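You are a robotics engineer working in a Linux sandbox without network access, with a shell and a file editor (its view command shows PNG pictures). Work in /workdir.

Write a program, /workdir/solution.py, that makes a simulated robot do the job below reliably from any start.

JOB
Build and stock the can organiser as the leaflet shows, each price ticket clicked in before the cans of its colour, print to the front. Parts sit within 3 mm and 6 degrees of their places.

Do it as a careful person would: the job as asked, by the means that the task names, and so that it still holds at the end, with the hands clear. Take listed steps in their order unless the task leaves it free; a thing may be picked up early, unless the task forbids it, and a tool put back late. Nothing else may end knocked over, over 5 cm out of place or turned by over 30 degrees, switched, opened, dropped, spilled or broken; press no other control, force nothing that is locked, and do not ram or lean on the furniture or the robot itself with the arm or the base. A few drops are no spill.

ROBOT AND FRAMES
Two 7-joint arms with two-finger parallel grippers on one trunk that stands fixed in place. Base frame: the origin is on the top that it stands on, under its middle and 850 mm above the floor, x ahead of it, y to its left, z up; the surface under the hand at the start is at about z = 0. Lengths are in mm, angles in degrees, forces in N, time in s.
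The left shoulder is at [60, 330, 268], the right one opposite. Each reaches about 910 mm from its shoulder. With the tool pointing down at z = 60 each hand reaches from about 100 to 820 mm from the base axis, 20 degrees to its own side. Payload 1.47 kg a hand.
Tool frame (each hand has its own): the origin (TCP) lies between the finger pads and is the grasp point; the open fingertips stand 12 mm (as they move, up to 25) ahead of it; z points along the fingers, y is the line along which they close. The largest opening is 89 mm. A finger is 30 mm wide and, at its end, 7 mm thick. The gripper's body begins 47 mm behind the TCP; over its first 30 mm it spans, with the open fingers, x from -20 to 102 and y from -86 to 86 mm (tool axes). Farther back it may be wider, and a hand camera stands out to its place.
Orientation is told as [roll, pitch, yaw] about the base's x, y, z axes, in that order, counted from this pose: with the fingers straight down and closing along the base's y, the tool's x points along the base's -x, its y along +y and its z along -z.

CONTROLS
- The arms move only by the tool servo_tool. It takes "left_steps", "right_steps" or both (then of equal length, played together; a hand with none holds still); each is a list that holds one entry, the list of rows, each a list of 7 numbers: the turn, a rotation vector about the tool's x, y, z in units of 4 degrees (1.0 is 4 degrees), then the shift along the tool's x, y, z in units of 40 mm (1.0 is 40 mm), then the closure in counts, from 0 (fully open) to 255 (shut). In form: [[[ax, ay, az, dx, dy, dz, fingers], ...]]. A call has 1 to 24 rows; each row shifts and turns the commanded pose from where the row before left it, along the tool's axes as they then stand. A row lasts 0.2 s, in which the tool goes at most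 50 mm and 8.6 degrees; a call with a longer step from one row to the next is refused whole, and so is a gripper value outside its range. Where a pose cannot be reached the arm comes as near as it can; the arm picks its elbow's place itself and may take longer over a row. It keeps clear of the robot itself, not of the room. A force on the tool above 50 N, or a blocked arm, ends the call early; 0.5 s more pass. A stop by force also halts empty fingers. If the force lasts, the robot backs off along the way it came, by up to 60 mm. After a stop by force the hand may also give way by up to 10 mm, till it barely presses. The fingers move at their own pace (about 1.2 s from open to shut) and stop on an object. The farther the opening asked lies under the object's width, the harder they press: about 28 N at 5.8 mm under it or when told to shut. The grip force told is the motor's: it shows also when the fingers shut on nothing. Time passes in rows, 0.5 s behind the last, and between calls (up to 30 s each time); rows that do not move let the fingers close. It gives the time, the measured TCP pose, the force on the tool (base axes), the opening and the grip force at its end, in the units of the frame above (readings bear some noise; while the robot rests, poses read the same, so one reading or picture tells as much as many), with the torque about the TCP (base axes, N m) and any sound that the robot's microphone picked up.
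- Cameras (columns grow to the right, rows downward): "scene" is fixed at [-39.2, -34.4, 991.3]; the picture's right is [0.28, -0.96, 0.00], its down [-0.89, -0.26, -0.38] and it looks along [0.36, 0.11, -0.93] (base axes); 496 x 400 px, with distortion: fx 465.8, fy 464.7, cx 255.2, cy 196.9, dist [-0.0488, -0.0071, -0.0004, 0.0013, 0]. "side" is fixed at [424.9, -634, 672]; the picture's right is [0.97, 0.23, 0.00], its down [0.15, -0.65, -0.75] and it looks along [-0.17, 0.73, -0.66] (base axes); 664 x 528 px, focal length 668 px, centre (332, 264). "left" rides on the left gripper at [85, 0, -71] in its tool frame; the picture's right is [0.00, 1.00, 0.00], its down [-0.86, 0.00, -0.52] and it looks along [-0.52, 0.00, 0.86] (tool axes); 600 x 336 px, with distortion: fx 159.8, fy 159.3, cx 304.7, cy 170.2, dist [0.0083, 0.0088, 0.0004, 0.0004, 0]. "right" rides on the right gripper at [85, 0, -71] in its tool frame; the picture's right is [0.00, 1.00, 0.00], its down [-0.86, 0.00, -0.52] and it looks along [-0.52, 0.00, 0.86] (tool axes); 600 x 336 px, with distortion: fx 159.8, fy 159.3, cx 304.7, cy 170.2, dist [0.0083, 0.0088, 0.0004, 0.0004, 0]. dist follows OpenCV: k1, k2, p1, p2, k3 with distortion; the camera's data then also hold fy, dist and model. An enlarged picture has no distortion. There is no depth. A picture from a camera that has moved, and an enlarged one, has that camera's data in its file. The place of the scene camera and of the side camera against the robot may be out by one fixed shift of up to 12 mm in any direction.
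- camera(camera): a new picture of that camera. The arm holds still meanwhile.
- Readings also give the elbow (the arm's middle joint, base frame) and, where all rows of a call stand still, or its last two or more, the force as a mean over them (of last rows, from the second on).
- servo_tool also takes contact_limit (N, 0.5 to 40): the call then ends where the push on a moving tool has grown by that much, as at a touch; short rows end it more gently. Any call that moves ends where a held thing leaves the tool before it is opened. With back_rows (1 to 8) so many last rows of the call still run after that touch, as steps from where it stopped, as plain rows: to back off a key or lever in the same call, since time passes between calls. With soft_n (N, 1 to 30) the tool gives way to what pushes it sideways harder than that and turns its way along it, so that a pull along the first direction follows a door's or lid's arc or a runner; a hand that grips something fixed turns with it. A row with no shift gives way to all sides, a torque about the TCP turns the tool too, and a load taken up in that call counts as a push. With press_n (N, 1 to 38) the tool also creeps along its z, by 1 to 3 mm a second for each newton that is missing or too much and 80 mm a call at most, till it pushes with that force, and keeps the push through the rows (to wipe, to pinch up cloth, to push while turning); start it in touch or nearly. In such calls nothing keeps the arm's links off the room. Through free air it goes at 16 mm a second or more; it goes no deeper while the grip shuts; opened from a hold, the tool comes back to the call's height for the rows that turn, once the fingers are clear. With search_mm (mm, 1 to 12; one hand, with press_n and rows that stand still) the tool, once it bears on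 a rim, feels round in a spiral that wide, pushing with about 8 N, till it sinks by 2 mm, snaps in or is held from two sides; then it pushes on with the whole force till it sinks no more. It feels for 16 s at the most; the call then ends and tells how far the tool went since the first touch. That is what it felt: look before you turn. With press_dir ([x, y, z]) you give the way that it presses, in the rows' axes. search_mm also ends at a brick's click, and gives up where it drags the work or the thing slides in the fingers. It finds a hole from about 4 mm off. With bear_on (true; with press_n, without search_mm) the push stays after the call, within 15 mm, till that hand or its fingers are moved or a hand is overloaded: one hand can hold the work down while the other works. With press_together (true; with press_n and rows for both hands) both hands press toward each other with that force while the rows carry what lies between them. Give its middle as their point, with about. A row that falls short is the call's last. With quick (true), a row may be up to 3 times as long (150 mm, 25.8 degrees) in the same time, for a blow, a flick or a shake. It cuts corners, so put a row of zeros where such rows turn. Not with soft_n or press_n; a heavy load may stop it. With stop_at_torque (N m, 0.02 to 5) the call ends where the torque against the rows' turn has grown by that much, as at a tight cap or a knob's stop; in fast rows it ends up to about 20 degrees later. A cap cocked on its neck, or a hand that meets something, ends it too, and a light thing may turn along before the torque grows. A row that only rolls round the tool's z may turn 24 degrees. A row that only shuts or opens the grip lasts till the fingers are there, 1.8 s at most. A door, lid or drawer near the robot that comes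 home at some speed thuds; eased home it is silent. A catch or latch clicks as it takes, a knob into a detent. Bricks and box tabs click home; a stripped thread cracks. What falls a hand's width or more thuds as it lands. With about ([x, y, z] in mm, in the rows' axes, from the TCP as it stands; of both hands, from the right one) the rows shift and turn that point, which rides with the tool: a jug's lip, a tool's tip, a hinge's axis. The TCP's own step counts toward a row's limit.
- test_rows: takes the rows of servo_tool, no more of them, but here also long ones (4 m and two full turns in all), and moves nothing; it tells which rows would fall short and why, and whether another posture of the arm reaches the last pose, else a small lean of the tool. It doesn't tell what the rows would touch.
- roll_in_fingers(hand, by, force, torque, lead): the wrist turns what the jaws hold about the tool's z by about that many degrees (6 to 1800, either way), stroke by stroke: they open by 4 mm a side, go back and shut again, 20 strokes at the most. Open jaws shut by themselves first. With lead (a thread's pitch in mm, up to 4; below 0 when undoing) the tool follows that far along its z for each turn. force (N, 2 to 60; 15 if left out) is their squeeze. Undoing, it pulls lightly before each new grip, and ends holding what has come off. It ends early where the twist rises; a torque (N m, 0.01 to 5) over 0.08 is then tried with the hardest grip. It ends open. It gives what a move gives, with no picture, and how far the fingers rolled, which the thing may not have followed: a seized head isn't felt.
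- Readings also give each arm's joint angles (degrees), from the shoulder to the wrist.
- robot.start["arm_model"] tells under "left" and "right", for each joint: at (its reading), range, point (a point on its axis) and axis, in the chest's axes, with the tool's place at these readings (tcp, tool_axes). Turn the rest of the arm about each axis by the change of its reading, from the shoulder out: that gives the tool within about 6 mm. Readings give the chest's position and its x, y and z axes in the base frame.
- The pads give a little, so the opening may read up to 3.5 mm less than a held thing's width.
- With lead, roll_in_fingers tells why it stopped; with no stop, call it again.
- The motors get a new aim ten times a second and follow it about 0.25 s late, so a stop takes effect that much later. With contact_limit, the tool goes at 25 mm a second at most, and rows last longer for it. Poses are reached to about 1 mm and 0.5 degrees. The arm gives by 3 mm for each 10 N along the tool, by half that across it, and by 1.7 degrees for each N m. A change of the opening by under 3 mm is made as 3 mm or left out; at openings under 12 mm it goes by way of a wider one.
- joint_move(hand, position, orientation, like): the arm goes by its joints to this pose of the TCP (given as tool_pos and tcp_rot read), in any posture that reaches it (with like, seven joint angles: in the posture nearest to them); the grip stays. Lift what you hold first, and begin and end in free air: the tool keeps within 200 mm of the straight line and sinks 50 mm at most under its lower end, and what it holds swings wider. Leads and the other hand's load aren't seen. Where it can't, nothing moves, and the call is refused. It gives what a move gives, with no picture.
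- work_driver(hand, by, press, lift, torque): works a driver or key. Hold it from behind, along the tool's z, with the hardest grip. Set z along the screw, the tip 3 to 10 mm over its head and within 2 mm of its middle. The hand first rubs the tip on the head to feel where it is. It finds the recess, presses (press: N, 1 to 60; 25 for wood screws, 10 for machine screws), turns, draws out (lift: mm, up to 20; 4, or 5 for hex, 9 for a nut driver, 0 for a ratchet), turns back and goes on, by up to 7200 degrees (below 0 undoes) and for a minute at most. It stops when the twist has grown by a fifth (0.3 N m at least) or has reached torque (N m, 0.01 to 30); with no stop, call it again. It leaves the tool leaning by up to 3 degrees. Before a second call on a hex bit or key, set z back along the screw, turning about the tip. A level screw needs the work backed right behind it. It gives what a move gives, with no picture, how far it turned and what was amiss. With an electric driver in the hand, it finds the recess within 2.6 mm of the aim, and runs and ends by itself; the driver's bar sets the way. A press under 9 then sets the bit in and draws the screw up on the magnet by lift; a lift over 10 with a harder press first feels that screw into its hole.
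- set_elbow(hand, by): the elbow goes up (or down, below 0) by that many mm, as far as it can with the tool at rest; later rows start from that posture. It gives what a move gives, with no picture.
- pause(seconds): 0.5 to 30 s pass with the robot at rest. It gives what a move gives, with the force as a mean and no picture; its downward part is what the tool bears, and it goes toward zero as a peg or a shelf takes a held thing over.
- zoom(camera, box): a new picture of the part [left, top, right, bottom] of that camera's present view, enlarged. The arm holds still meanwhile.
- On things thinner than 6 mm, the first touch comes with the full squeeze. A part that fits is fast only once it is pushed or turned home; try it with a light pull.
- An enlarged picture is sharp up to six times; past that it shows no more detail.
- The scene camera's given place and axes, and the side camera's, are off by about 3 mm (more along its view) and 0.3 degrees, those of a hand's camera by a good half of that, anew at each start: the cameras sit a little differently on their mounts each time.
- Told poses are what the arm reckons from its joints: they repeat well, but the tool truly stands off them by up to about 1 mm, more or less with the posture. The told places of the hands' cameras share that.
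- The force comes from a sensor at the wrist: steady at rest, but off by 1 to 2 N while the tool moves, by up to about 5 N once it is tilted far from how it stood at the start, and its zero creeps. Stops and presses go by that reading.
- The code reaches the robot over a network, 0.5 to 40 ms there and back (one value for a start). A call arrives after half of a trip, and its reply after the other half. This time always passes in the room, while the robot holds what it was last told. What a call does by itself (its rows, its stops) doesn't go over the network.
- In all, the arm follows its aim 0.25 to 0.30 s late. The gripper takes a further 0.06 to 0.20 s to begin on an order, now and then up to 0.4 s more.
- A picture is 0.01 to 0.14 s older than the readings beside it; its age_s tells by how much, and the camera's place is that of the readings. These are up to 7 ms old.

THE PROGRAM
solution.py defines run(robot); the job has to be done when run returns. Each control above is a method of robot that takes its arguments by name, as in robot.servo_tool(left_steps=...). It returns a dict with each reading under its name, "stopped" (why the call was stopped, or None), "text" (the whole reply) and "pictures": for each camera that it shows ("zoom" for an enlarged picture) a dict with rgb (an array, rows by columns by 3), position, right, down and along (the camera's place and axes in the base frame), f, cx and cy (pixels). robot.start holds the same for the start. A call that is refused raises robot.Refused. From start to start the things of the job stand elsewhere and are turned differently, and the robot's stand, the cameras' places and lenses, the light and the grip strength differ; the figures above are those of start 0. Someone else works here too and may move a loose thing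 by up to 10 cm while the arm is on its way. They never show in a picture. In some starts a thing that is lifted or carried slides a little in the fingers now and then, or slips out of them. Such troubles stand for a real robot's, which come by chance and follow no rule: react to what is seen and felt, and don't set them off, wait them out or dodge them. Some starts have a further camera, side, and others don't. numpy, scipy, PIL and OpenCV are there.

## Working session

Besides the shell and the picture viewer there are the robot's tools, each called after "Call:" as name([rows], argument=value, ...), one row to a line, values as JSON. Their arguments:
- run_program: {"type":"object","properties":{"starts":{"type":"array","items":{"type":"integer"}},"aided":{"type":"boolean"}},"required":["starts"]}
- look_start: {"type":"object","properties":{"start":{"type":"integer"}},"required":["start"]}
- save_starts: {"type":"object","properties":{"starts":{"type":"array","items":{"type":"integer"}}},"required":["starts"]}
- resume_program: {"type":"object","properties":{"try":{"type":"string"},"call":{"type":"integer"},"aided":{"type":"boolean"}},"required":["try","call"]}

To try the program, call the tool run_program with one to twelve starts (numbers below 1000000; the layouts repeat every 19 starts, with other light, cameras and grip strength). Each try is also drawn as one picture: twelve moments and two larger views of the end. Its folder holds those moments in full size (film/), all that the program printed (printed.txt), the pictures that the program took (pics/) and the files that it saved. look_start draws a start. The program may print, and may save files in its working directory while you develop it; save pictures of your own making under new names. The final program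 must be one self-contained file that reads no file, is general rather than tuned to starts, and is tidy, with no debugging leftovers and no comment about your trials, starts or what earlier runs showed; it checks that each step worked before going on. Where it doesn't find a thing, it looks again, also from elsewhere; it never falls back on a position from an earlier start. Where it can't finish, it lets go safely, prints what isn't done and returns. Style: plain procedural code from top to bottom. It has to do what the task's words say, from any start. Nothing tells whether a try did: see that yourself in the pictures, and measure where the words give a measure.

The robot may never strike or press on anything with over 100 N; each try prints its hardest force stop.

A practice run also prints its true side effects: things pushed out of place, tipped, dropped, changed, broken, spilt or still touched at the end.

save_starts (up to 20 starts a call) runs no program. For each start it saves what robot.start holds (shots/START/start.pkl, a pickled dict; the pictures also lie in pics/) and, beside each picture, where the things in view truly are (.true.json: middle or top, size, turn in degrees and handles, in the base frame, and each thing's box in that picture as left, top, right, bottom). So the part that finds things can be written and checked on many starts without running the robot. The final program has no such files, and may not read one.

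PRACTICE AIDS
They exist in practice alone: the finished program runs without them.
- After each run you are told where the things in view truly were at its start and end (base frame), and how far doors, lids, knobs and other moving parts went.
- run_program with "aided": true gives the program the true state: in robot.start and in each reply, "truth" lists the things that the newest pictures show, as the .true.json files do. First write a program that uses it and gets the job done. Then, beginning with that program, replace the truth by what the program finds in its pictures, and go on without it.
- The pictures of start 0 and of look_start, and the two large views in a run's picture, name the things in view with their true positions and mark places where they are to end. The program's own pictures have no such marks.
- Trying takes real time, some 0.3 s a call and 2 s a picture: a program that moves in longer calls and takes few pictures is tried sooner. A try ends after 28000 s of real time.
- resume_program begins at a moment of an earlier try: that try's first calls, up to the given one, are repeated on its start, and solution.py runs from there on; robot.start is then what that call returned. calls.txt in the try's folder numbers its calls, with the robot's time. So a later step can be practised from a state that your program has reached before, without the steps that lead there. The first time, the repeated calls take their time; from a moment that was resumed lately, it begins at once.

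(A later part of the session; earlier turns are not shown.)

```bash
cd /workdir && cat src/a_model.py
```

```text
"""Build and stock the can organiser.

The hand cameras find the rack, the base, the cans and the tickets by fitting their outlines. Then the
leaflet's steps are done in order: each part is measured, gripped, carried, put in by feel and checked.
Parts that slip out are looked for and picked up again; parts that lean or stand aside are righted.

Lengths are in mm and angles in degrees. A pose is a 4 x 4 matrix in the robot's base frame.
A part's own frame lies in the middle of its body's lower face, x along its width and z up.
"""
from functools import lru_cache
from itertools import islice, product
from types import SimpleNamespace

import cv2
import numpy as np
from scipy.ndimage import gaussian_filter
from scipy.optimize import least_squares
from scipy.spatial.distance import cdist
from scipy.spatial.transform import Rotation

HANDS = ("left", "right")
PLATES = ("tall stop", "low stop", "divider")

# Width, thickness and height of each body, the cut at its top corners, and where its tabs are.
SIZES = {"tall stop": (52, 4, 75), "low stop": (52, 4, 40), "divider": (140, 4, 55),
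         "ticket": (47.8, 7.4, 30), "can": (53, 53, 111)}
CORNER_CUTS = {"tall stop": 8, "low stop": 8, "divider": 15, "ticket": 1}
TABS = {"tall stop": (0,), "low stop": (0,), "divider": (-40, 40), "ticket": (0,), "can": ()}
TAB_WIDTH, TAB_DEPTH = 24, 10
SLOT_SIZE = (24.6, 4.6)
# A ticket's label: width, lower and upper edge. A can's rim: radii. Its pull tab: size and middle.
LABEL = (40.2, 2.8, 23.4)
RIM_RADII = (21, 21.4, 21.8, 22.2, 22.6)
PULL_TAB = ((13.4, 24), (0, -6.2, 108.7))
# Weights on red, green and blue that make a thing of each colour stand out from grey.
TINTS = {"red": (1, -0.5, -0.5), "green": (-0.7, 1, -0.3), "blue": (-0.8, 0, 0.8),
         "orange": (0.7, 0, -0.7), "white": (0.33, 0.33, 0.33), "black": (-0.33, -0.33, -0.33)}

# The organiser's base: x runs from its front edge to the back, y to the left.
BASE_SIZE = (190, 226, 18)
LANES = {"black": 66, "orange": 0, "blue": -66}
TOLERANCE = 3
# The leaflet's steps in order: kind of part, colour, and x, y and yaw of its place on the base.
LEAFLET = (
    [("tall stop", "red", 62, y, -90) for y in (0, -66, 66)]
    + [("low stop", "green", -54, y, -90) for y in (-66, 0, 66)]
    + [("divider", "white", 8, y, 0) for y in (-99, -33, 33, 99)]
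    + [("can", colour, 31.5, LANES[colour], 0) for colour in ("orange", "blue", "black")]
    + [("can", colour, -23.6, LANES[colour], 0) for colour in ("orange", "blue", "black")]
    + [("ticket", colour, -80, LANES[colour], -90) for colour in ("blue", "orange", "black")])

# The rack that the plates come in, and the tray with the cans and tickets.
CARRIER_TOP = 16
CARRIER_SIZE = (266, 226, CARRIER_TOP)
TRAY_FROM_RACK = (-10, -514, 0)
RACK_SLOTS = ([("tall stop", "red", -58, y, -90) for y in (-72, 0, 72)]
              + [("low stop", "green", -103, y, -90) for y in (-72, 0, 72)]
              + [("divider", "white", 47, y, 0) for y in (-84, -28, 28, 84)])
TICKET_PITCH = 72

# Furniture and goods to keep clear of, as two corners of a box, counted from the rack's middle.
KEEP_OUT = [
    ((-148, 183, 0), (400, 253, 1000)),      # side frame of the shelf
    ((-198, 173, 0), (-143, 273, 180)),      # packets that hang on it
    ((-800, 305, 0), (400, 400, 1000)),      # curtain
    ((322, -1200, 0), (420, 253, 1000)),     # back rail and wall
    ((-5, -1200, 0), (330, -665, 280)),      # bottles
    ((-125, -1200, 0), (0, -720, 135)),      # other cans
    ((147, -505, 0), (330, 0, 60)),          # the leaning leaflet, in steps
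    ((175, -505, 0), (330, 0, 130)),
    ((210, -505, 0), (330, 0, 200)),
    ((245, -505, 0), (330, 0, 275))]
# Room to leave to the furniture and to the idle arm: as wanted, and at the least.
MARGINS = ((15, 22), (3, 18))

# The arms: shoulder, step from each joint to the next, joint ranges, and capsules round the links
# of the left arm (link, two ends in that link's frame, radius). The right arm is its mirror image.
SHOULDERS = {"left": (60, 330, 268), "right": (60, -330, 268)}
JOINT_STEPS = [(0, 0, 0), (0, 0, 0), (0, 0, 293), (52.5, 0, 0), (-77.5, 0, 342.5), (0, 0, 0),
               (-76, 0, 97)]
TOOL_LENGTH = 149.9
JOINT_LOW = np.array([-170, -110, -150, 15, -130, -60, -171])
JOINT_HIGH = np.array([170, 110, 150, 176, 130, 150, 171])
# A posture in which the arm is at ease, and how far each joint may be from it where the hands meet.
EASY_JOINTS = np.array([35, -5, -15, 110, 0, 70, 0])
EASY_SPAN = np.array([75, 45, 80, 48, 100, 52, 160])
LINK_CAPSULES = [
    (0, (0, 0, -100), (0, 0, 0), 50), (0, (0, 10, 0), (0, -50, 0), 50),
    (1, (0, -85, 0), (0, -85, 90), 52), (1, (0, -85, 100), (0, 0, 130), 50),
    (1, (0, 0, 130), (0, 0, 200), 48),
    (2, (0, 0, -93), (52, 0, 0), 48), (2, (52, 0, 0), (52, 30, 0), 48),
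    (3, (0, 75, 0), (-67, 70, 57), 48), (3, (-77, 70, 67), (-77, 0, 77), 46),
    (3, (-77, 0, 77), (-77, 0, 177), 46),
    (4, (0, 0, -165), (0, 55, -75), 40), (4, (0, 55, -75), (0, 70, 0), 34),
    (5, (0, 40, 0), (0, -10, 0), 40), (5, (0, 0, 0), (-76, 0, 5), 42),
    (5, (-76, 0, -5), (-76, 0, 95), 42)]

# The grippers.
FULL_GAP, GAP_PER_COUNT, SHUT = 88.7, 0.348, 255
FINGER_WIDTH = 30
# How far a held part may have slid down in the fingers.
SAG = 20


# ---------------------------------------------------------------------------------------------
# Poses

def shift(x=0.0, y=0.0, z=0.0):
    pose = np.eye(4)
    pose[:3, 3] = x, y, z
    return pose


def turn(axis, degrees):
    pose = np.eye(4)
    pose[:3, :3] = Rotation.from_euler(axis, degrees, degrees=True).as_matrix()
    return pose


def upright(x, y, z, yaw=0.0):
    return shift(x, y, z) @ turn("z", yaw)


def nudge(values):
    """The pose for a shift (three numbers) and a rotation vector in degrees (three more)."""
    pose = shift(*values[:3])
    pose[:3, :3] = Rotation.from_rotvec(np.radians(values[3:6])).as_matrix()
    return pose


def inverse(pose):
    return np.linalg.inv(pose)


def transform(pose, points):
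    """Points carried by a pose, or by each of a stack of poses."""
    rotation = np.swapaxes(pose[..., :3, :3], -1, -2)
    return np.asarray(points, float) @ rotation + pose[..., None, :3, 3]


def yaw_of(pose):
    return np.degrees(np.arctan2(pose[..., 1, 0], pose[..., 0, 0]))


def wrapped(degrees):
    return (np.asarray(degrees) + 180) % 360 - 180


def unit(vectors):
    return vectors / np.linalg.norm(vectors, axis=-1, keepdims=True)


def tilt_of(pose):
    return np.degrees(np.arccos(np.clip(pose[2, 2], -1, 1)))


def levelled(pose):
    return upright(*pose[:3, 3], yaw_of(pose))


def apart(a, b):
    """Distance and angle between two poses."""
    angle = Rotation.from_matrix(a[:3, :3].T @ b[:3, :3]).magnitude()
    return np.linalg.norm(a[:3, 3] - b[:3, 3]), np.degrees(angle)


DOWN = turn("y", 180)


# ---------------------------------------------------------------------------------------------
# Kinematics

def link_frames(hand, joints):
    """Poses of the seven links and the tool, for each row of joint angles."""
    angles = np.radians(np.atleast_2d(joints))
    frame, frames = shift(*SHOULDERS[hand]), []
    for i, step in enumerate(JOINT_STEPS):
        a, b = (2, 0) if i % 2 else (0, 1) if hand == "right" else (1, 0)
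        link = np.tile(shift(*step), (len(angles), 1, 1))
        link[:, a, a] = link[:, b, b] = np.cos(angles[:, i])
        link[:, b, a] = np.sin(angles[:, i])
        link[:, a, b] = -link[:, b, a]
        frame = frame @ link
        frames.append(frame)
    frames.append(frame @ shift(z=TOOL_LENGTH) @ np.diag([-1, -1, 1, 1]))
    return np.stack(frames, 1)


def follow(hand, joints, goals, rounds):
    """Bring each posture to its goal pose by least joint motion, as the servo does.

    Returns the joint angles, whether the goal was reached, and how far from singular the arm is.
    """
    joints = np.array(joints, float)
    lever, side = 300.0, 1 if hand == "right" else -1
    for _ in range(rounds + 1):
        frames = link_frames(hand, joints)
        tool = frames[:, 7]
        axes = side * frames[:, :7, :3, 2]
        axes[:, 1::2] = frames[:, 1:7:2, :3, 1]
        arms = (tool[:, None, :3, 3] - frames[:, :7, :3, 3]) / lever
        jacobian = np.concatenate([np.cross(axes, arms), axes], 2)
        twist = Rotation.from_matrix(goals[..., :3, :3] @ np.swapaxes(tool[:, :3, :3], 1, 2))
        error = np.c_[(goals[..., :3, 3] - tool[:, :3, 3]) / lever, twist.as_rotvec()]
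        square = np.swapaxes(jacobian, 1, 2) @ jacobian
        step = (jacobian @ np.linalg.solve(square + 1e-3 * np.eye(6), error[..., None]))[..., 0]
        joints += np.degrees(step / np.maximum(1, 2 * np.abs(step).max(1, keepdims=True)))
    agility = np.sqrt(np.abs(np.linalg.eigvalsh(square)[:, 0]))
    return joints, np.abs(error).max(1) < 2e-3, agility


def in_range(joints):
    return ((joints > JOINT_LOW) & (joints < JOINT_HIGH)).all(-1)


def solve_arm(hand, seeds, goals):
    """Postures near the seeds that reach the goals, and whether they do so within the joints' ranges."""
    spins = yaw_of(inverse(link_frames(hand, seeds)[:, 7]) @ goals)
    seeds = seeds + np.outer(spins if hand == "right" else -spins, np.eye(7)[6])
    joints, reached, _ = follow(hand, seeds, goals, 18)
    return wrapped(joints), reached & in_range(wrapped(joints))


def postures(hand, goal, count=28):
    """Joint angles that reach a pose, with the elbow in many different places."""
    rng = np.random.default_rng(0)
    wrist = transform(goal, [(0, 0, -240)])[0] - SHOULDERS[hand]
    heading = np.degrees(np.arctan2(wrist[1], wrist[0])) * (1 if hand == "right" else -1)
    swing = np.linspace(-110, 110, count)
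    seeds = np.tile([heading, 0, 0, 115, 0, 70, 0], (count, 1)).astype(float)
    seeds[:, 0] += swing
    seeds[:, 1] += rng.uniform(-50, 40, count)
    seeds[:, 2] -= swing * rng.uniform(0.3, 1.1, count)
    joints, reached = solve_arm(hand, seeds, goal)
    return joints[reached]


# ---------------------------------------------------------------------------------------------
# Clearance: the robot is a set of balls, everything else a set of boxes and upright cylinders

@lru_cache(None)
def ball_row(start, end, radius, spacing):
    count = int(np.ceil(np.linalg.norm(np.subtract(end, start)) / spacing)) + 1
    return np.c_[np.linspace(start, end, count), np.full(count, radius)]


def link_balls(hand, frames, links=range(6)):
    """Centres and radii of the balls round these links, for each posture."""
    mirror = (1, 1 if hand == "left" else -1, 1)
    rows = [(link, ball_row(start, end, radius, 40))
            for link, start, end, radius in LINK_CAPSULES if link in links]
    centres = [transform(frames[:, link], balls[:, :3] * mirror) for link, balls in rows]
    return np.concatenate(centres, 1), np.concatenate([balls[:, 3] for _, balls in rows])


def fingertip(gap):
    """How far the fingertips stand ahead of the TCP at this opening."""
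    return 24.5 - 12.5 * (max(gap - 25, 0) / 64) ** 2


@lru_cache(None)
def tool_balls(gap):
    """Balls round the gripper and its camera, in the tool's frame."""
    tip, half = fingertip(gap), gap / 2
    rows = [ball_row((0, -34, -66), (0, 34, -66), 19, 17),
            ball_row((0, -26, -90), (0, 26, -90), 27, 26),
            ball_row((0, -14, -120), (0, 14, -120), 38, 28),
            ball_row((0, 0, -150), (0, 0, -200), 42, 50),
            ball_row((-42, 0, -93), (-42, 0, -106), 16, 13),
            ball_row((40, 0, -100), (78, 0, -88), 14, 19),
            ball_row((88, 0, -78), (97, 0, -84), 17, 10)]
    for side in (-1, 1):
        pad, rib = side * (half + 3.3), side * (half + 8.5)
        for z in (tip - 3.3, tip - 13, tip - 24):
            rows.append(ball_row((-12.7, pad, z), (12.7, pad, z), 3.3, 6.5))
        for z in (tip - 11, tip - 22):
            rows.append(ball_row((-5, rib, z), (5, rib, z), 4, 10))
        rows.append(ball_row((0, side * (half + 8), -24), (0, side * (34 + 0.43 * gap), -45), 15, 14))
    return np.concatenate(rows)


def body_balls(gap):
    """Balls round the gripper and its camera, without the fingers."""
    return tool_balls(gap)[tool_balls(gap)[:, 3] > 10]


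def profile(kind):
    """The corners round the face of a plate or ticket, with its tabs."""
    half, height, cut = SIZES[kind][0] / 2, SIZES[kind][2], CORNER_CUTS[kind]
    corners = [(half, 0), (half, height - cut), (half - cut, height),
               (cut - half, height), (-half, height - cut), (-half, 0)]
    for tab in TABS[kind]:
        left, right = tab - TAB_WIDTH / 2, tab + TAB_WIDTH / 2
        corners += [(left, 0), (left, -TAB_DEPTH), (right, -TAB_DEPTH), (right, 0)]
    return np.insert(np.array(corners, float), 1, 0, axis=1)


def load_balls(kind, in_hand):
    """Balls round a held part, in the tool's frame."""
    if kind == "can":
        foot = [(20 * np.cos(angle), 20 * np.sin(angle), 6, 6.5) for angle in np.radians(range(0, 360, 45))]
        balls = np.r_[foot, ball_row((0, 0, 27), (0, 0, 80), 26.5, 27)] - (0, 0, SAG, 0)
    else:
        end, low = SIZES[kind][0] / 2 - 4, 4 - TAB_DEPTH - SAG
        balls = np.r_[ball_row((-end, 0, low), (end, 0, low), 4, 15), np.insert(profile(kind)[:6], 3, 2, axis=1)]
    return np.c_[transform(in_hand, balls[:, :3]), balls[:, 3]]


def block(pose, size, radius=0.0):
    """An obstacle that stands on a pose, with its upright edges rounded by the radius."""
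    half = np.array(size, float) / 2
    centre = pose @ shift(z=half[2])
    return SimpleNamespace(inward=inverse(centre), half=half - (radius, radius, 0), radius=radius,
                           middle=centre[:3, 3], extent=np.abs(centre[:3, :3]) @ half)


def box(low, high):
    middle = np.add(low, high) / 2
    return block(shift(middle[0], middle[1], low[2]), np.subtract(high, low))


def part_block(part, spread=0.0):
    width, thickness, height = SIZES[part.kind]
    radius = spread + (width / 2 if part.kind == "can" else 0)
    return block(part.pose, (width + 2 * spread, thickness + 2 * spread, height), radius)


def stand_blocks():
    """The table top, the camera mast with its foot, and the arms' pedestals with the room kept round them."""
    found = [box((-900, -1500, -100), (1200, 1500, 0)),
             box((-110, -28, 0), (65, 28, 105)), block(shift(), (92, 92, 95), 46),
             block(shift(12, -4, 100) @ turn("y", -15.3), (70, 70, 900), 35)]
    for x, y, _ in SHOULDERS.values():
        found += [block(shift(x, y), (150, 150, 168), 75), block(shift(x, y), (170, 170, 30), 85)]
    return found


def obstacles(cell, without=None, spread=0.0):
    """The robot's stand, the furniture and the things of the job, as far as they are known."""
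    found = stand_blocks() + [box(cell.anchor + low - cell.margins[0], cell.anchor + high + cell.margins[0])
                              for low, high in KEEP_OUT if cell.anchor is not None]
    if cell.base is not None:
        found.append(block(cell.base @ shift(z=-BASE_SIZE[2]), BASE_SIZE))
    return found + [part_block(part, spread) for part in cell.parts if part is not without]


def carrier_blocks(cell):
    return [block(shift(*cell.anchor + offset), CARRIER_SIZE) for offset in ((0, 0, 0), TRAY_FROM_RACK)]


def gaps(blocks, centres, radii):
    """For each set of balls, its gap to each of the obstacles, up to 60 mm."""
    found = np.full((len(centres), len(blocks)), 60.0)
    low, high = (centres - radii[:, None]).min((0, 1)), (centres + radii[:, None]).max((0, 1))
    for i, item in enumerate(blocks):
        if (np.abs(np.clip(item.middle, low, high) - item.middle) - item.extent).max() > 60:
            continue
        x, y, z = (np.abs(transform(item.inward, centres.reshape(-1, 3))) - item.half).T
        flat = (np.sqrt(np.maximum(x, 0) ** 2 + np.maximum(y, 0) ** 2)
                + np.minimum(np.maximum(x, y), 0) - item.radius)
        gap = np.sqrt(np.maximum(flat, 0) ** 2 + np.maximum(z, 0) ** 2) + np.minimum(np.maximum(flat, z), 0)
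        found[:, i] = np.minimum((gap.reshape(len(centres), -1) - radii).min(1), 60)
    return found


def tool_gaps(blocks, poses, balls):
    return gaps(blocks, transform(poses, balls[:, :3]), balls[:, 3])


def arm_gaps(blocks, hand, joints, idle):
    """For each posture, the arm's gaps to the obstacles, to its own shoulder and to the idle arm."""
    frames = link_frames(hand, joints)
    centres, radii = link_balls(hand, frames, range(1, 6))
    body = body_balls(50)
    whole = np.concatenate([centres, transform(frames[:, 7], body[:, :3])], 1)
    sizes = np.r_[radii, body[:, 3]]
    other_arm = (cdist(whole.reshape(-1, 3), idle[:, :3]) - idle[:, 3]).min(1).reshape(len(whole), -1)
    shoulder, shoulder_radii = link_balls(hand, frames, (0, 1))
    wrist = len(link_balls(hand, frames[:1], (1, 2, 3))[1]) + 2
    own = np.linalg.norm(whole[:, wrist:, None] - shoulder[:, None], axis=3) - shoulder_radii
    return np.c_[gaps(blocks, centres, radii), (own.min(2) - sizes[wrist:]).min(1) - 10,
                 (other_arm - sizes).min(1)]


def arm_as_balls(cell, hand, joints):
    """An idle arm as balls, with the room that the robot keeps round it."""
    frames = link_frames(hand, joints)
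    centres, radii = link_balls(hand, frames)
    balls = body_balls(FULL_GAP)
    centres = np.r_[centres[0], transform(frames[0, 7], balls[:, :3])]
    return np.c_[centres, np.r_[radii, balls[:, 3]] + cell.margins[1]]
```

```bash
cd /workdir && cat src/b_plan.py
```

```text
# ---------------------------------------------------------------------------------------------
# Planning

def other(hand):
    return "left" if hand == "right" else "right"


def active_first(cell):
    return cell.active, other(cell.active)


def imagine(record, **changes):
    return SimpleNamespace(**{**vars(record), **changes})


def with_moved(cell, part, pose):
    """The cell and a part in it as they would be, were that part at this pose."""
    moved = imagine(part, pose=pose)
    return imagine(cell, parts=[moved if item is part else item for item in cell.parts]), moved


def travel_time(a, b):
    change = np.abs(a - b)
    return (change.max(-1) + 0.15 * change.sum(-1)) / 60


def route(cell, hand, start, goal):
    """Postures to pass on the way to the goal, each reached by a straight joint move, or None."""
    held = cell.held[hand]
    blocks = obstacles(cell, held and held.part, spread=12)
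    idle = arm_as_balls(cell, other(hand), joints_of(cell, other(hand)))
    balls = tool_balls(round(float(reading(cell, hand, "finger_gap"))))
    if held:
        balls = np.r_[balls, load_balls(held.part.kind, held.in_hand)]

    def spare(joints):
        tools = link_frames(hand, joints)[:, 7]
        return np.c_[tool_gaps(blocks, tools, balls) - 8, arm_gaps(blocks, hand, joints, idle) - 15]

    def free(a, b):
        joints = np.linspace(a, b, int(np.abs(a - b).max() / 3) + 3)
        allowed = np.minimum(spare(joints[[0, -1]]).min(0), 0) - 2
        return all((spare(some) > allowed).all() for some in (joints[1::5], joints))

    if free(start, goal):
        return [goal]
    rng = np.random.default_rng(0)
    share = rng.uniform(0, 1, (400, 1))
    stops = start + share * (goal - start) + rng.normal(size=(400, 7)) * rng.uniform(4, 35, (400, 1))
    for end in (start, goal):
        raised = np.array([shift(z=z) for z in (40, 90, 150)]) @ link_frames(hand, end)[0, 7]
        stops = np.r_[stops, follow(hand, [end] * 3, raised, 8)[0]]
    stops = stops[in_range(stops) & (link_frames(hand, stops)[:, 7, 2, 2] < -0.5)]
    stops = stops[spare(stops).min(1) > 8]
    stops = stops[np.argsort(travel_time(start, stops) + travel_time(stops, goal))][:120]
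    from_start, to_goal = [], []
    for stop in stops:
        first, second = free(start, stop), free(stop, goal)
        if first and second:
            return [stop, goal]
        from_start += [stop] * first
        to_goal += [stop] * second
    pairs = sorted(((a, b) for a in from_start for b in to_goal), key=lambda pair: travel_time(*pair))
    return next(([a, b, goal] for a, b in pairs[:120] if free(a, b)), None)


def stances(blocks, hand, idle, pose, offset):
    """Postures this far off a pose from which the servo can go straight to it, with costs."""
    top = joints = postures(hand, shift(*offset) @ pose)
    fine, cost = np.ones(len(top), bool), np.zeros(len(top))
    for rest in np.linspace(offset, 0, int(np.ceil(np.linalg.norm(offset) / 45)) + 1):
        if not fine.any():
            return top[:0], cost[:0]
        joints, reached, agility = follow(hand, joints, shift(*rest) @ pose, 3)
        room = arm_gaps(blocks, hand, joints, idle).min(1)
        fine &= reached & in_range(joints) & (room > 6) & (agility > 0.06)
        margin = np.minimum(joints - JOINT_LOW, JOINT_HIGH - joints).min(1)
        cost = np.maximum(cost, np.maximum(45 - room, 0) ** 2 / 150 + np.maximum(0.2 - agility, 0) * 40
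                          + np.maximum(8 - margin, 0) / 4 + np.abs(joints[:, [2, 4]]).sum(1) / 90)
    return top[fine], cost[fine]


def rest_posture(cell, hand):
    """A high posture as far out as there is room, with the bulge of the shoulder turned to the back."""
    blocks = obstacles(cell)
    joints = np.array([(85, -8, heading - 85, 85, 0, 95, -130) for heading in range(-25, 30, 5)], float)
    frames = link_frames(hand, joints)
    room = np.minimum(gaps(blocks, *link_balls(hand, frames, range(2, 6))),
                      tool_gaps(blocks, frames[:, 7], tool_balls(FULL_GAP))).min(1)
    return joints[np.argmax(np.minimum(room, 50))]


def grasp(kind, spin, lean):
    """The tool's pose in the part's frame, leaning about the line along which the fingers close."""
    if kind == "ticket":
        # By its two ends, and a little to the front, where the dividers leave room.
        hold = upright(0, -4, SIZES[kind][2] + 2, spin + 90)
    else:
        hold = upright(0, 0, SIZES[kind][2] - 14, spin)
    return hold @ turn("y", lean) @ DOWN @ shift(z=-10)


def leans(kind):
    sizes = (7, 10, 14, 20, 30) if kind == "ticket" else (15, 30, 45)
    return [0] + [side * size for size in sizes for side in (1, -1)]


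def by_fingertips(pose, lean, gap):
    """The tool's pose when its fingertips just reach a pose: with their foremost corner, if it leans."""
    back = fingertip(gap) + 4 * np.tan(np.radians(abs(lean))) + 0.4
    return pose @ turn("y", lean) @ shift(np.sign(lean) * (FINGER_WIDTH / 2 - 4), 0, -back)


def all_grasps(kind):
    """Every way to hold a plate or ticket, each with a cost: by its faces from any side, or by two edges."""
    width, thickness, height = SIZES[kind]
    found = [(grasp(kind, spin, lean), abs(lean) / 5 + spin % 180 / 20)
             for lean in leans(kind) for spin in range(0, 360, 90 if "stop" in kind else 180)]
    sides = ([(x, height - 14, 0) for x in {0, *TABS[kind]}] + [(x, 0, 180) for x in TABS[kind]]
             + [(side * (width / 2 - 14), height / 2, side * 90) for side in (1, -1)])
    for (x, z, side), lean, spin, back in product(sides, (0, 25, -25, 45, -45), (0, 180), (10, 21)):
        tool = shift(x, 0, z) @ turn("y", side + lean) @ turn("z", spin) @ DOWN @ shift(z=-back)
        found.append((tool, abs(lean) / 5 + back / 3))
    levels, spins = ([height / 2], (0, 180)) if kind == "divider" else ((3, 15, height - 12), (90, -90))
    depths = (thickness / 2, 10)
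    for z, face, spin, lean, depth in product(levels, (90, -90), spins, (0, 15, -15, 35, -35), depths):
        tips = shift(z=z) @ turn("x", face) @ turn("z", spin) @ shift(z=depth)
        found.append((by_fingertips(tips, lean, grip_width(kind, tips)), abs(lean) / depth + 12 - depth / 2))
    palm = tool_balls(FULL_GAP)[tool_balls(FULL_GAP)[:, 2] < -50]
    room = tool_gaps([block(shift(), SIZES[kind])], np.array([tool for tool, _ in found]), palm)[:, 0]
    return [option for option, free in zip(found, room) if free > 3]


def grip_width(kind, tool):
    """How wide a part is between the fingers, given the tool's pose in its frame."""
    return SIZES[kind][np.argmax(np.abs(tool[:3, 1]))]


def open_gap(width):
    return width + (18 if width < 9 else 11)


def release_gap(width):
    return width + (12 if width < 9 else 6)


def held_part(part, tool):
    return SimpleNamespace(part=part, in_hand=inverse(tool), width=grip_width(part.kind, tool))


def stands(part):
    return tilt_of(part.pose) < 8


def middle_of(part):
    return transform(part.pose, [(0, 0, SIZES[part.kind][2] / 2)])[0]


def laid_flat(part):
    """The pose of a fallen plate or ticket, were it turned about its middle until it lay flat."""
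    up, middle = (0, 0, np.copysign(1, part.pose[2, 1])), shift(*middle_of(part))
    slant = Rotation.align_vectors([up], [part.pose[:3, 1]])[0].as_rotvec(degrees=True)
    return middle @ nudge([0, 0, 0, *slant]) @ inverse(middle) @ part.pose


def grasp_frame(part):
    """A part that nearly stands straight, or nearly lies flat, is taken as if it did so exactly."""
    if stands(part):
        return levelled(part.pose)
    return laid_flat(part) if apart(part.pose, laid_flat(part))[1] < 5 else part.pose


def carry_height(cell, part):
    """How far a part is lifted to pass over everything between its two places."""
    tallest = max(SIZES[item.kind][2] for item in cell.parts
                  if item.kind != "can" or part.kind in ("can", "ticket"))
    return tallest + SAG + 4 + (0 if part.kind == "can" else TAB_DEPTH)


def spins_of(kind):
    return np.arange(0, 360, 3.75 if kind == "can" else 180)


def way_in(tools):
    """The steepest direction from which the open fingers can slide over a part."""
    closing = tools[..., :3, 1]
    return unit((0, 0, 1) - closing * closing[..., 2:])


def room_for(blocks, tools, gap, distances=(0, 12, 30, 60)):
    """The room that the open hand has at these distances on its way in to each of the poses."""
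    poses = np.tile(tools, (len(distances), 1, 1, 1))
    poses[..., :3, 3] += np.multiply.outer(distances, way_in(tools))
    return tool_gaps(blocks, poses.reshape(-1, 4, 4), tool_balls(gap)).min(1).reshape(-1, len(tools)).min(0)


def untried(cell, hand, joints):
    """Which of these postures are unlike those that have failed."""
    failed = np.reshape(cell.failed[hand], (-1, 7))
    return (np.abs(joints[:, None] - failed).max(2) > 12).all(1)


def stances_over(cell, hand, part, tool, room):
    """Postures over a pose of the tool that have not failed before: rows of joint angles and cost."""
    idle = arm_as_balls(cell, other(hand), cell.rest[other(hand)])
    joints, cost = stances(obstacles(cell, part), hand, idle, tool, (0, 0, carry_height(cell, part)))
    return np.c_[joints, cost + max(9 - room, 0) ** 2 / 5][untried(cell, hand, joints)]


def stations(cell, hand, part, tools, gap, wanted=()):
    """Ways to stand over these poses of the tool, one for each spin of a part: spin, posture and cost."""
    spins, room = spins_of(part.kind), room_for(obstacles(cell, part), tools, gap)
    chosen, found = [], []
    for i in np.argsort(-room):
        distinct = all(abs(wrapped(spins[i] - spin)) > 25 for spin in chosen)
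        if room[i] > np.clip(room.max() - 1, -1, 1.5) and (distinct or spins[i] % 180 in wanted):
            chosen.append(spins[i])
            found += [(spins[i], *row) for row in stances_over(cell, hand, part, tools[i], room[i])]
    return np.reshape(found, (-1, 9))


def turning_cost(kind, angles):
    """A ticket has to face the front, a can had better, and a plate is the same on both faces."""
    half_round, otherwise = {"ticket": (1e6, 1e6), "can": (10, 20)}.get(kind, (0, 1e6))
    return np.select([angles % 360 == 0, angles % 180 == 0], [0, half_round], otherwise)


def new_plan(part, hand, tool, posture, cost, path=None):
    return SimpleNamespace(part=part, hand=hand, grasp=tool, posture=posture, cost=cost, path=path, stopover=None)


def plan_transfer(cell, part, seat, deeper=0):
    """Choose the hand, the grasp and the posture for taking a part that is to go to a pose, or None."""
    best = None
    for lean in leans(part.kind):
        grasps = shift(z=-deeper) @ np.array([grasp(part.kind, spin, lean) for spin in spins_of(part.kind)])
        width = grip_width(part.kind, grasps[0])
        for hand in active_first(cell):
            effort = abs(lean) / 5 + (hand != cell.active) * 3
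            if best and best.cost < effort + 9:
                continue
            puts = stations(cell, hand, part, seat @ grasps, release_gap(width))
            if not len(puts):
                continue
            picks = stations(cell, hand, part, grasp_frame(part) @ grasps, open_gap(width), puts[:, 0] % 180)
            if not len(picks):
                continue
            cost = (effort + turning_cost(part.kind, picks[:, None, 0] - puts[:, 0])
                    + (picks[:, 8] + travel_time(joints_of(cell, hand), picks[:, 1:8]))[:, None]
                    + puts[:, 8] + travel_time(picks[:, None, 1:8], puts[:, 1:8]))
            i, j = np.unravel_index(np.argmin(cost), cost.shape)
            if cost[i, j] < (best.cost if best else 1e3):
                tool = shift(z=-deeper) @ grasp(part.kind, picks[i, 0], lean)
                best = new_plan(part, hand, tool, picks[i, 1:8], cost[i, j])
                best.lean, best.put, best.spin = lean, puts[j, 1:8], picks[i, 0] - puts[j, 0]  # DEV
    return best


def plan_delivery(cell, hand, held, seat):
    """The spin that a held part will have at a pose, the posture over it and the cost, or None."""
    kind = held.part.kind
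    tools = np.array([seat @ turn("z", spin) @ inverse(held.in_hand) for spin in spins_of(kind)])
    if tilt_of(tools[0] @ DOWN) > 50:
        return None
    puts = stations(cell, hand, held.part, tools, release_gap(held.width), wanted=[0])
    cost = puts[:, 8] + turning_cost(kind, puts[:, 0]) + travel_time(joints_of(cell, hand), puts[:, 1:8])
    if not len(puts) or cost.min() > 1e3:
        return None
    best = puts[np.argmin(cost)]
    return SimpleNamespace(spin=best[0], posture=best[1:8], cost=cost.min())


def in_reach(cell, part, seat):
    """Whether any hand could put a part into a seat, once it held it from the top."""
    return any(plan_delivery(cell, hand, held_part(part, grasp(part.kind, spin, lean)), seat)
               for lean in leans(part.kind) for hand in HANDS for spin in (0, 180))


def hands_clear(kind, giving, taking):
    """Whether one hand can take a part by one grasp while the other holds it by another."""
    def gap(a, b):
        return (cdist(transform(giving, a[:, :3]), transform(taking, b[:, :3])) - a[:, 3:] - b[:, 3]).min()

    fingers = tool_balls(release_gap(grip_width(kind, giving))), tool_balls(open_gap(grip_width(kind, taking)))
    return gap(*fingers) > 4 and gap(body_balls(FULL_GAP), body_balls(50)) > 29


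def hand_overs(kind, tool):
    """How often a part that is held by this grasp has to change hands before it is held from the top."""
    if tilt_of(tool @ DOWN) < 50:
        return 0
    tops = [shift(x) @ grasp(kind, spin, lean) for x in TABS[kind] for spin in (0, 180) for lean in (0, 25, -25)]
    return 1 if any(hands_clear(kind, tool, top) for top in tops) else 2


def plan_pick_up(cell, part, seat):
    """Choose the hand, the grasp and the posture for picking up a plate or ticket however it lies, or None."""
    if part.kind == "can" or not in_reach(cell, part, seat):
        return None
    blocks, pose = obstacles(cell, part), grasp_frame(part)
    lowest = transform(pose, profile(part.kind))[:, 2].min() - abs(pose[2, 1]) * SIZES[part.kind][1] / 2
    floor = block(shift(*pose[:2, 3], min(lowest, CARRIER_TOP) - 50), (400, 400, 50))
    options = []
    for tool, cost in all_grasps(part.kind):
        tilt, gap = tilt_of(pose @ tool @ DOWN), open_gap(grip_width(part.kind, tool))
        if tilt < 62 and room_for(blocks + [floor], (pose @ tool)[None], gap)[0] > 0.5:
            room = room_for(blocks, (pose @ tool)[None], gap, (6, 18, 36, 60))[0]
            options.append((20 + cost + tilt / 8 + 10 * hand_overs(part.kind, tool), tool, room))
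    best = None
    for (effort, tool, room), hand in product(sorted(options, key=lambda option: option[0]), HANDS):
        if best and best.cost < effort + 3:
            break
        if hand_overs(part.kind, tool) == 0 and not plan_delivery(cell, hand, held_part(part, tool), seat):
            effort += 12
        for row in stances_over(cell, hand, part, pose @ tool, room):
            if not best or effort + row[7] < best.cost:
                best = new_plan(part, hand, tool, row[:7], effort + row[7])
                best.lean = "fallen", tilt_of(pose @ tool @ DOWN), hand_overs(part.kind, tool), grip_width(part.kind, tool), room, len(options)  # DEV
    return best


def drag_paths(cell, part):
    """The ways along which a fallen part can slide, shortest first, each as a list of shifts."""
    balls = np.insert(edge_points(profile(part.kind), part.colour, 6)[:, :3], 3, 2, axis=1)
    on_table = transform(part.pose, balls[:, :3])[:, 2].max() < CARRIER_TOP
    blocks = obstacles(cell, part)[1:] + carrier_blocks(cell) * int(on_table)
    # It is kept away from the edges of the top, behind the robot and beyond the rack.
    x, y, _ = middle_of(part)
    spots = [spot for spot in product(range(-300, 301, 12), repeat=2)
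             if spot[0] >= min(-40 - x, 0) and spot[1] <= max(cell.anchor[1] + 75 - y, 0)]
    room = tool_gaps(blocks, np.array([shift(*spot) for spot in spots]) @ part.pose, balls)
    allowed = np.minimum(room[spots.index((0, 0))] - 1, 3)
    free = {spot for spot, gap in zip(spots, room) if (gap > allowed).all()} - {(0, 0)}
    paths = [[(0, 0)]]
    for path in paths:
        for step in sorted(product((-12, 0, 12), repeat=2), key=np.linalg.norm):
            spot = tuple(np.add(path[-1], step))
            if spot in free:
                free.remove(spot)
                paths.append(path + [spot])
    return [path for path in paths[1:] if not np.mod(path[-1], 36).any()]


def plan_press(cell, part, path):
    """Choose the hand, its pose and the posture for drawing a fallen part along a path, or None."""
    width, thickness, height = SIZES[part.kind]
    points = list(product((0, 12 - width / 2, width / 2 - 12), (0,), (height / 2, 8, height - 8)))
    points = transform(part.pose, points) + (0, 0, thickness / 2)
    # A part that lies aslant is pressed where it is highest.
    options = sorted(product(points, range(0, 360, 30), (0, 20, -20, 40, -40, 55, -55)),
                     key=lambda at: np.linalg.norm(at[0] - middle_of(part)) / 8 - at[0][2] + abs(at[2]) / 5)
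    blocks, moves = obstacles(cell, part), np.array([shift(*spot) for spot in path])
    for (point, yaw, lean), hand in product(options, active_first(cell)):
        tool = by_fingertips(upright(*point, yaw) @ DOWN, lean, 0)
        room = room_for(blocks, moves @ tool, 0, (3, 30, 60)).min()
        rows = stances_over(cell, hand, part, tool, room) if room > 1 else ()
        idle = arm_as_balls(cell, other(hand), cell.rest[other(hand)])
        for row in sorted(rows, key=lambda row: row[7])[:4]:
            joints, reached, _ = follow(hand, [row[:7]] * len(moves), moves @ tool, 12)
            if (reached & in_range(joints)).all() and arm_gaps(blocks, hand, joints, idle).min() > 6:
                return new_plan(part, hand, inverse(grasp_frame(part)) @ tool, row[:7], row[7], path)
    return None


def plan_drag(cell, part, seat):
    """Plan to draw a fallen plate or ticket toward the nearest place where it can be picked up, or None."""
    paths = drag_paths(cell, part) if part.kind != "can" and in_reach(cell, part, seat) else []

    def can_be_picked_up(path):
        middle = middle_of(part) + (*path[-1], 0)
        on_carrier = gaps(carrier_blocks(cell), middle[None, None] * (1, 1, 0), np.zeros(1)).min() <= 0
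        drop = middle[2] - CARRIER_TOP * on_carrier - SIZES[part.kind][1] / 2
        return plan_pick_up(*with_moved(cell, part, shift(*path[-1], -drop) @ laid_flat(part)), seat)

    for path in islice(filter(can_be_picked_up, paths[:60]), 6):
        plan = plan_press(cell, part, path[:12])
        log(cell, "  drag path", path, plan and (plan.hand, tilt_of(grasp_frame(part) @ plan.grasp @ DOWN)))  # DEV
        if plan:
            plan.lean = "drag"  # DEV
            return plan
    return None


def strain(joints):
    return np.abs((joints - EASY_JOINTS) / EASY_SPAN).max(1)


def plan_meeting(cell, part, grasps):
    """Where in the air both hands can hold a part by these grasps: its pose, and the postures to start from."""
    left, right = grasps["left"], grasps["right"]
    across = unit(right[:3, 2] - left[:3, 2])
    ahead = unit(np.cross(left[:3, 2] + 0.01 * left[:3, 0], across))
    middle = shift(*(left[:3, 3] + right[:3, 3]) / 2)
    middle[:3, :3] = np.transpose([ahead, across, np.cross(ahead, across)])
    rng = np.random.default_rng(0)
    draws = rng.uniform((300, -130, 270, -45, -65, -50), (450, 130, 430, 45, 65, 50), (1200, 6))
    poses = np.array([nudge(draw) for draw in draws]) @ inverse(middle)
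    blocks, strains = obstacles(cell, part), np.zeros(len(poses))
    for hand in HANDS:
        tools = poses @ grasps[hand]
        joints, reached = solve_arm(hand, np.tile(EASY_JOINTS, (len(poses), 1)), tools @ shift(z=-35))
        free = tool_gaps(blocks, tools, tool_balls(FULL_GAP)).min(1) > 25
        strains = np.maximum(strains, np.where(reached & free, strain(joints), np.inf))
    for pose in poses[np.argsort(strains)[:min(15, np.sum(strains < 1.3))]]:
        idle, starts = arm_as_balls(cell, other(cell.active), cell.rest[other(cell.active)]), {}
        for hand in active_first(cell):
            tool = pose @ grasps[hand]
            joints, cost = stances(blocks, hand, idle, tool, -70 * tool[:3, 2])
            usable = (strain(joints) < 1) & untried(cell, hand, joints)
            if not usable.any():
                break
            starts[hand] = joints[usable][np.argmin(cost[usable])]
            idle = arm_as_balls(cell, hand, follow(hand, [starts[hand]], tool, 6)[0][0])
        if len(starts) == 2:
            log(cell, "  meeting", strains.min(), pose, starts["left"], starts["right"])  # DEV
            return pose, starts
    log(cell, "  no meeting", strains.min())  # DEV
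    return None


def plan_hand_over(cell, seat):
    """The grasp with which the other hand is to take over the held part, and where they meet, or None."""
    held, taker = cell.held[cell.active], other(cell.active)
    kind, giving, options = held.part.kind, inverse(held.in_hand), []
    for taking, cost in all_grasps(kind) if kind != "can" else ():
        if hands_clear(kind, giving, taking):
            delivery = plan_delivery(cell, taker, held_part(held.part, taking), seat)
            cost += delivery.cost if delivery else 60 + 20 * abs(hand_overs(kind, taking) - 1)
            options.append((cost, taking))
    log(cell, "  hand-over options", len(options), sorted(option[0] for option in options)[:3])  # DEV
    for _, taking in sorted(options, key=lambda option: option[0])[:20]:
        meeting = plan_meeting(cell, held.part, {cell.active: giving, taker: taking})
        if meeting:
            return SimpleNamespace(grasp=taking, pose=meeting[0], postures=meeting[1])
    return None


def seat_pose(base, step):
    _, _, x, y, yaw = LEAFLET[step]
    return base @ upright(x, y, 0, yaw)


def spare_parts(cell, step):
    """The loose parts that would do for a step: those that lie about, then the farthest first."""
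    def order(part):
        distance = apart(part.pose, cell.base)[0]
        return stands(part) and distance > 120, -distance

    parts = [part for part in cell.parts if part.step is None and (part.kind, part.colour) == LEAFLET[step][:2]]
    return sorted(parts, key=order)


def free_slots(cell, part):
    """The places in the rack or on the tray where such a part has stood, and none stands now."""
    others = [item.pose for item in cell.parts if item is not part]
    return [slot for kind, slot in cell.vacated
            if kind == part.kind and all(apart(slot, pose)[0] > 35 for pose in others)]


def stopovers(cell, part, seat):
    """The free slots from which a part could be taken to its seat."""
    for slot, spin in product(free_slots(cell, part), (0, 180) if part.kind == "ticket" else (0,)):
        if plan_transfer(*with_moved(cell, part, slot @ turn("z", spin)), seat):
            yield slot @ turn("z", spin)


def plan_stopover(cell, part, seat):
    """Plan to bring a part to a slot from which it can be taken to its seat, or None."""
    for slot in stopovers(cell, part, seat):
        plan = plan_transfer(cell, part, slot)
        if plan:
            plan.stopover = slot
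            return plan
    return None


def plan_step(cell, step):
    """Plan the next move for a step, with as much room to the furniture as can be had, or None."""
    seat = seat_pose(cell.base, step)
    for ranks in ((0, 1), (2,)):
        for margins, rank, part in product(MARGINS, ranks, spare_parts(cell, step)):
            cell.margins = margins
            planners = ((plan_transfer, plan_stopover, plan_pick_up) if stands(part) else
                        (plan_pick_up, plan_drag) if part.misses < 2 else (plan_drag, plan_pick_up))
            plan = rank < len(planners) and planners[rank](cell, part, seat)
            if plan:
                return plan
    return None


def hardest_step(cell, base, limit):
    """The cost of the hardest outer part that is still to come, were the base at this pose."""
    worst = 0
    for step in reversed(range(len(LEAFLET))):
        kind, _, _, y, _ = LEAFLET[step]
        spare = [part for part in spare_parts(cell, step) if stands(part)][-1:]
        if spare and kind != "can" and abs(y) >= 66 and worst < limit:
            built = [SimpleNamespace(kind=LEAFLET[i][0], pose=seat_pose(base, i)) for i in range(step)]
            plan = plan_transfer(imagine(cell, base=base, parts=built + spare), spare[0], seat_pose(base, step))
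            worst = max(worst, plan.cost if plan else np.inf)
    return worst


def best_slide(cell):
    """How far ahead the base has to be slid so that the hands can reach all of its places."""
    best, lowest = 0, np.inf
    for distance in (0, 25, -25, 45, -45, 70, 100, 130):
        if lowest < 22 or abs(distance) > 45 and lowest < np.inf:
            break
        cost = hardest_step(cell, shift(distance) @ cell.base, lowest - 4)
        if cost < lowest - 4:
            best, lowest = distance, cost
        log(cell, "   slide", distance, cost)  # DEV
    return best
```

```bash
cd /workdir && cat src/c_move.py; cat /tmp/mc_a.txt
```

```text
# ---------------------------------------------------------------------------------------------
# Moving

def call(cell, control, **arguments):
    """Use one of the robot's controls and keep its readings."""
    reply = getattr(cell.robot, control)(**arguments)
    cell.readings.update(reply)
    cell.heard += [sound for sound in ("snap", "thud") if sound in str(reply.get("heard"))]
    for hand, held in cell.held.items():
        if held:
            held.part.pose = tool_pose(cell, hand) @ held.in_hand
    return reply


def reading(cell, hand, name):
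    return np.array(cell.readings[f"{hand}_{name}"], float)


def joints_of(cell, hand):
    return reading(cell, hand, "joint angles")


def tool_pose(cell, hand):
    return shift(*reading(cell, hand, "tool_pos")) @ turn("xyz", reading(cell, hand, "tcp_rot")) @ DOWN


def holds(cell, hand):
    return reading(cell, hand, "finger_gap") > 0.7 * cell.held[hand].width - 1.3


def counts_for(gap):
    return int(np.clip(round((FULL_GAP - gap) / GAP_PER_COUNT), 0, SHUT))


def servo_rows(cell, hand, rows, **options):
    """Play rows of turn and shift with the fingers as last ordered. Returns why they were stopped."""
    rows = [[*map(float, row), cell.counts[hand]] for row in rows]
    for first in range(0, len(rows), 24):
        reply = call(cell, "servo_tool", **{f"{hand}_steps": [rows[first:first + 24]]}, **options)
        if reply["stopped"]:
            cell.aim[hand] = tool_pose(cell, hand)
            return reply["stopped"]
    return None


def servo(cell, hand, *legs, **options):
    """Move in straight lines. Each leg is a pose and the length of a row on the way to it."""
    rows = []
    for goal, stride in legs:
        step = inverse(cell.aim[hand]) @ goal
        twist = Rotation.from_matrix(step[:3, :3]).as_rotvec()
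        distance, angle = apart(cell.aim[hand], goal)
        count = int(np.ceil(max(distance / stride, angle / 8, 1)))
        for i in range(count):
            along = Rotation.from_rotvec(-twist * i / count).apply(step[:3, 3])
            rows.append(np.r_[np.degrees(twist) / 4, along / 40] / count)
        cell.aim[hand] = goal
    return servo_rows(cell, hand, rows, **options)


def set_fingers(cell, hand, gap):
    if cell.counts[hand] != counts_for(gap):
        cell.counts[hand] = counts_for(gap)
        servo_rows(cell, hand, [np.zeros(6)])


def travel(cell, hand, goal):
    """Bring an arm to a posture on a way that is clear. Returns why it was stopped."""
    corners = route(cell, hand, joints_of(cell, hand), goal)
    if corners is None:
        log(cell, "NO WAY", hand, joints_of(cell, hand), goal)  # DEV
        return "no clear way"
    # Only on short moves does the arm surely keep to the straight line between two postures.
    stops = [joints_of(cell, hand)]
    for corner in corners:
        places = link_frames(hand, np.linspace(stops[-1], corner, 9))[:, 7, :3, 3]
        length = np.linalg.norm(np.diff(places, axis=0), axis=1).sum()
        count = int(max(length / 230, np.abs(corner - stops[-1])[:6].max() / 50)) + 1
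        stops += list(np.linspace(stops[-1], corner, count + 1)[1:])
    for joints in stops[1:]:
        pose = link_frames(hand, joints)[0, 7]
        angles = Rotation.from_matrix((pose @ DOWN)[:3, :3]).as_euler("xyz", degrees=True)
        try:
            reply = call(cell, "joint_move", hand=hand, position=pose[:3, 3].tolist(),
                         orientation=angles.tolist(), like=joints.tolist())
        except cell.robot.Refused as refusal:
            log(cell, "REFUSED", hand, joints, str(refusal)[:200])  # DEV
            return str(refusal)
        cell.aim[hand] = tool_pose(cell, hand) if reply["stopped"] else pose
        if reply["stopped"] or np.abs(joints_of(cell, hand) - joints)[4:].max() > 60:
            return reply["stopped"] or "the arm took another posture"
    return None


def arrive(cell, hand, posture):
    """Travel to a posture, and note it as one to avoid if that fails. Returns whether the arm is there."""
    stopped = travel(cell, hand, posture)
    if stopped and (not cell.held[hand] or holds(cell, hand)):
        cell.failed[hand].append(posture)
    return not stopped


def take_turn(cell, hand):
    """Make room for this arm by sending the other one to its rest."""
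    if np.abs(joints_of(cell, other(hand)) - cell.rest[other(hand)]).max() > 5:
        stopped = travel(cell, other(hand), cell.rest[other(hand)])
        if stopped:
            raise RuntimeError(f"the {other(hand)} arm cannot get out of the way: {stopped}")
        cell.rest[other(hand)] = joints_of(cell, other(hand))
    cell.active = hand


def hover(cell, hand, poses, height=0):
    """Bring a hand this high over the one of these poses that is easiest to take. Returns whether it did."""
    blocks = obstacles(cell)
    idle = arm_as_balls(cell, other(hand), cell.rest[other(hand)])
    options = []
    for pose in poses:
        if tool_gaps(blocks, shift(z=height) @ pose[None], tool_balls(FULL_GAP)).min() > 10:
            joints, cost = stances(blocks, hand, idle, pose, (0, 0, height))
            options += zip(cost + travel_time(joints_of(cell, hand), joints), joints)
    if options:
        take_turn(cell, hand)
    options.sort(key=lambda option: option[0])
    return any(travel(cell, hand, joints) is None for _, joints in options[:3])
1909 ok S 9 base <269.0 156.4 18.0|-2.9> slid 0 x0 maxcost 29 stopovers 0 t 429 cpu 52 [] []
1910 ok S 10 base <291.1 207.6 18.0|-2.8> slid 26 x1 maxcost 20 stopovers 0 t 422 cpu 15 [] []
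1911 ok S 11 base <320.9 109.7 18.0|-3.4> slid 0 x0 maxcost 17 stopovers 0 t 418 cpu 14 [] []
1912 ok S 12 base <325.1 218.8 18.0|93.3> slid -26 x1 maxcost 15 stopovers 0 t 446 cpu 21 [] []
```

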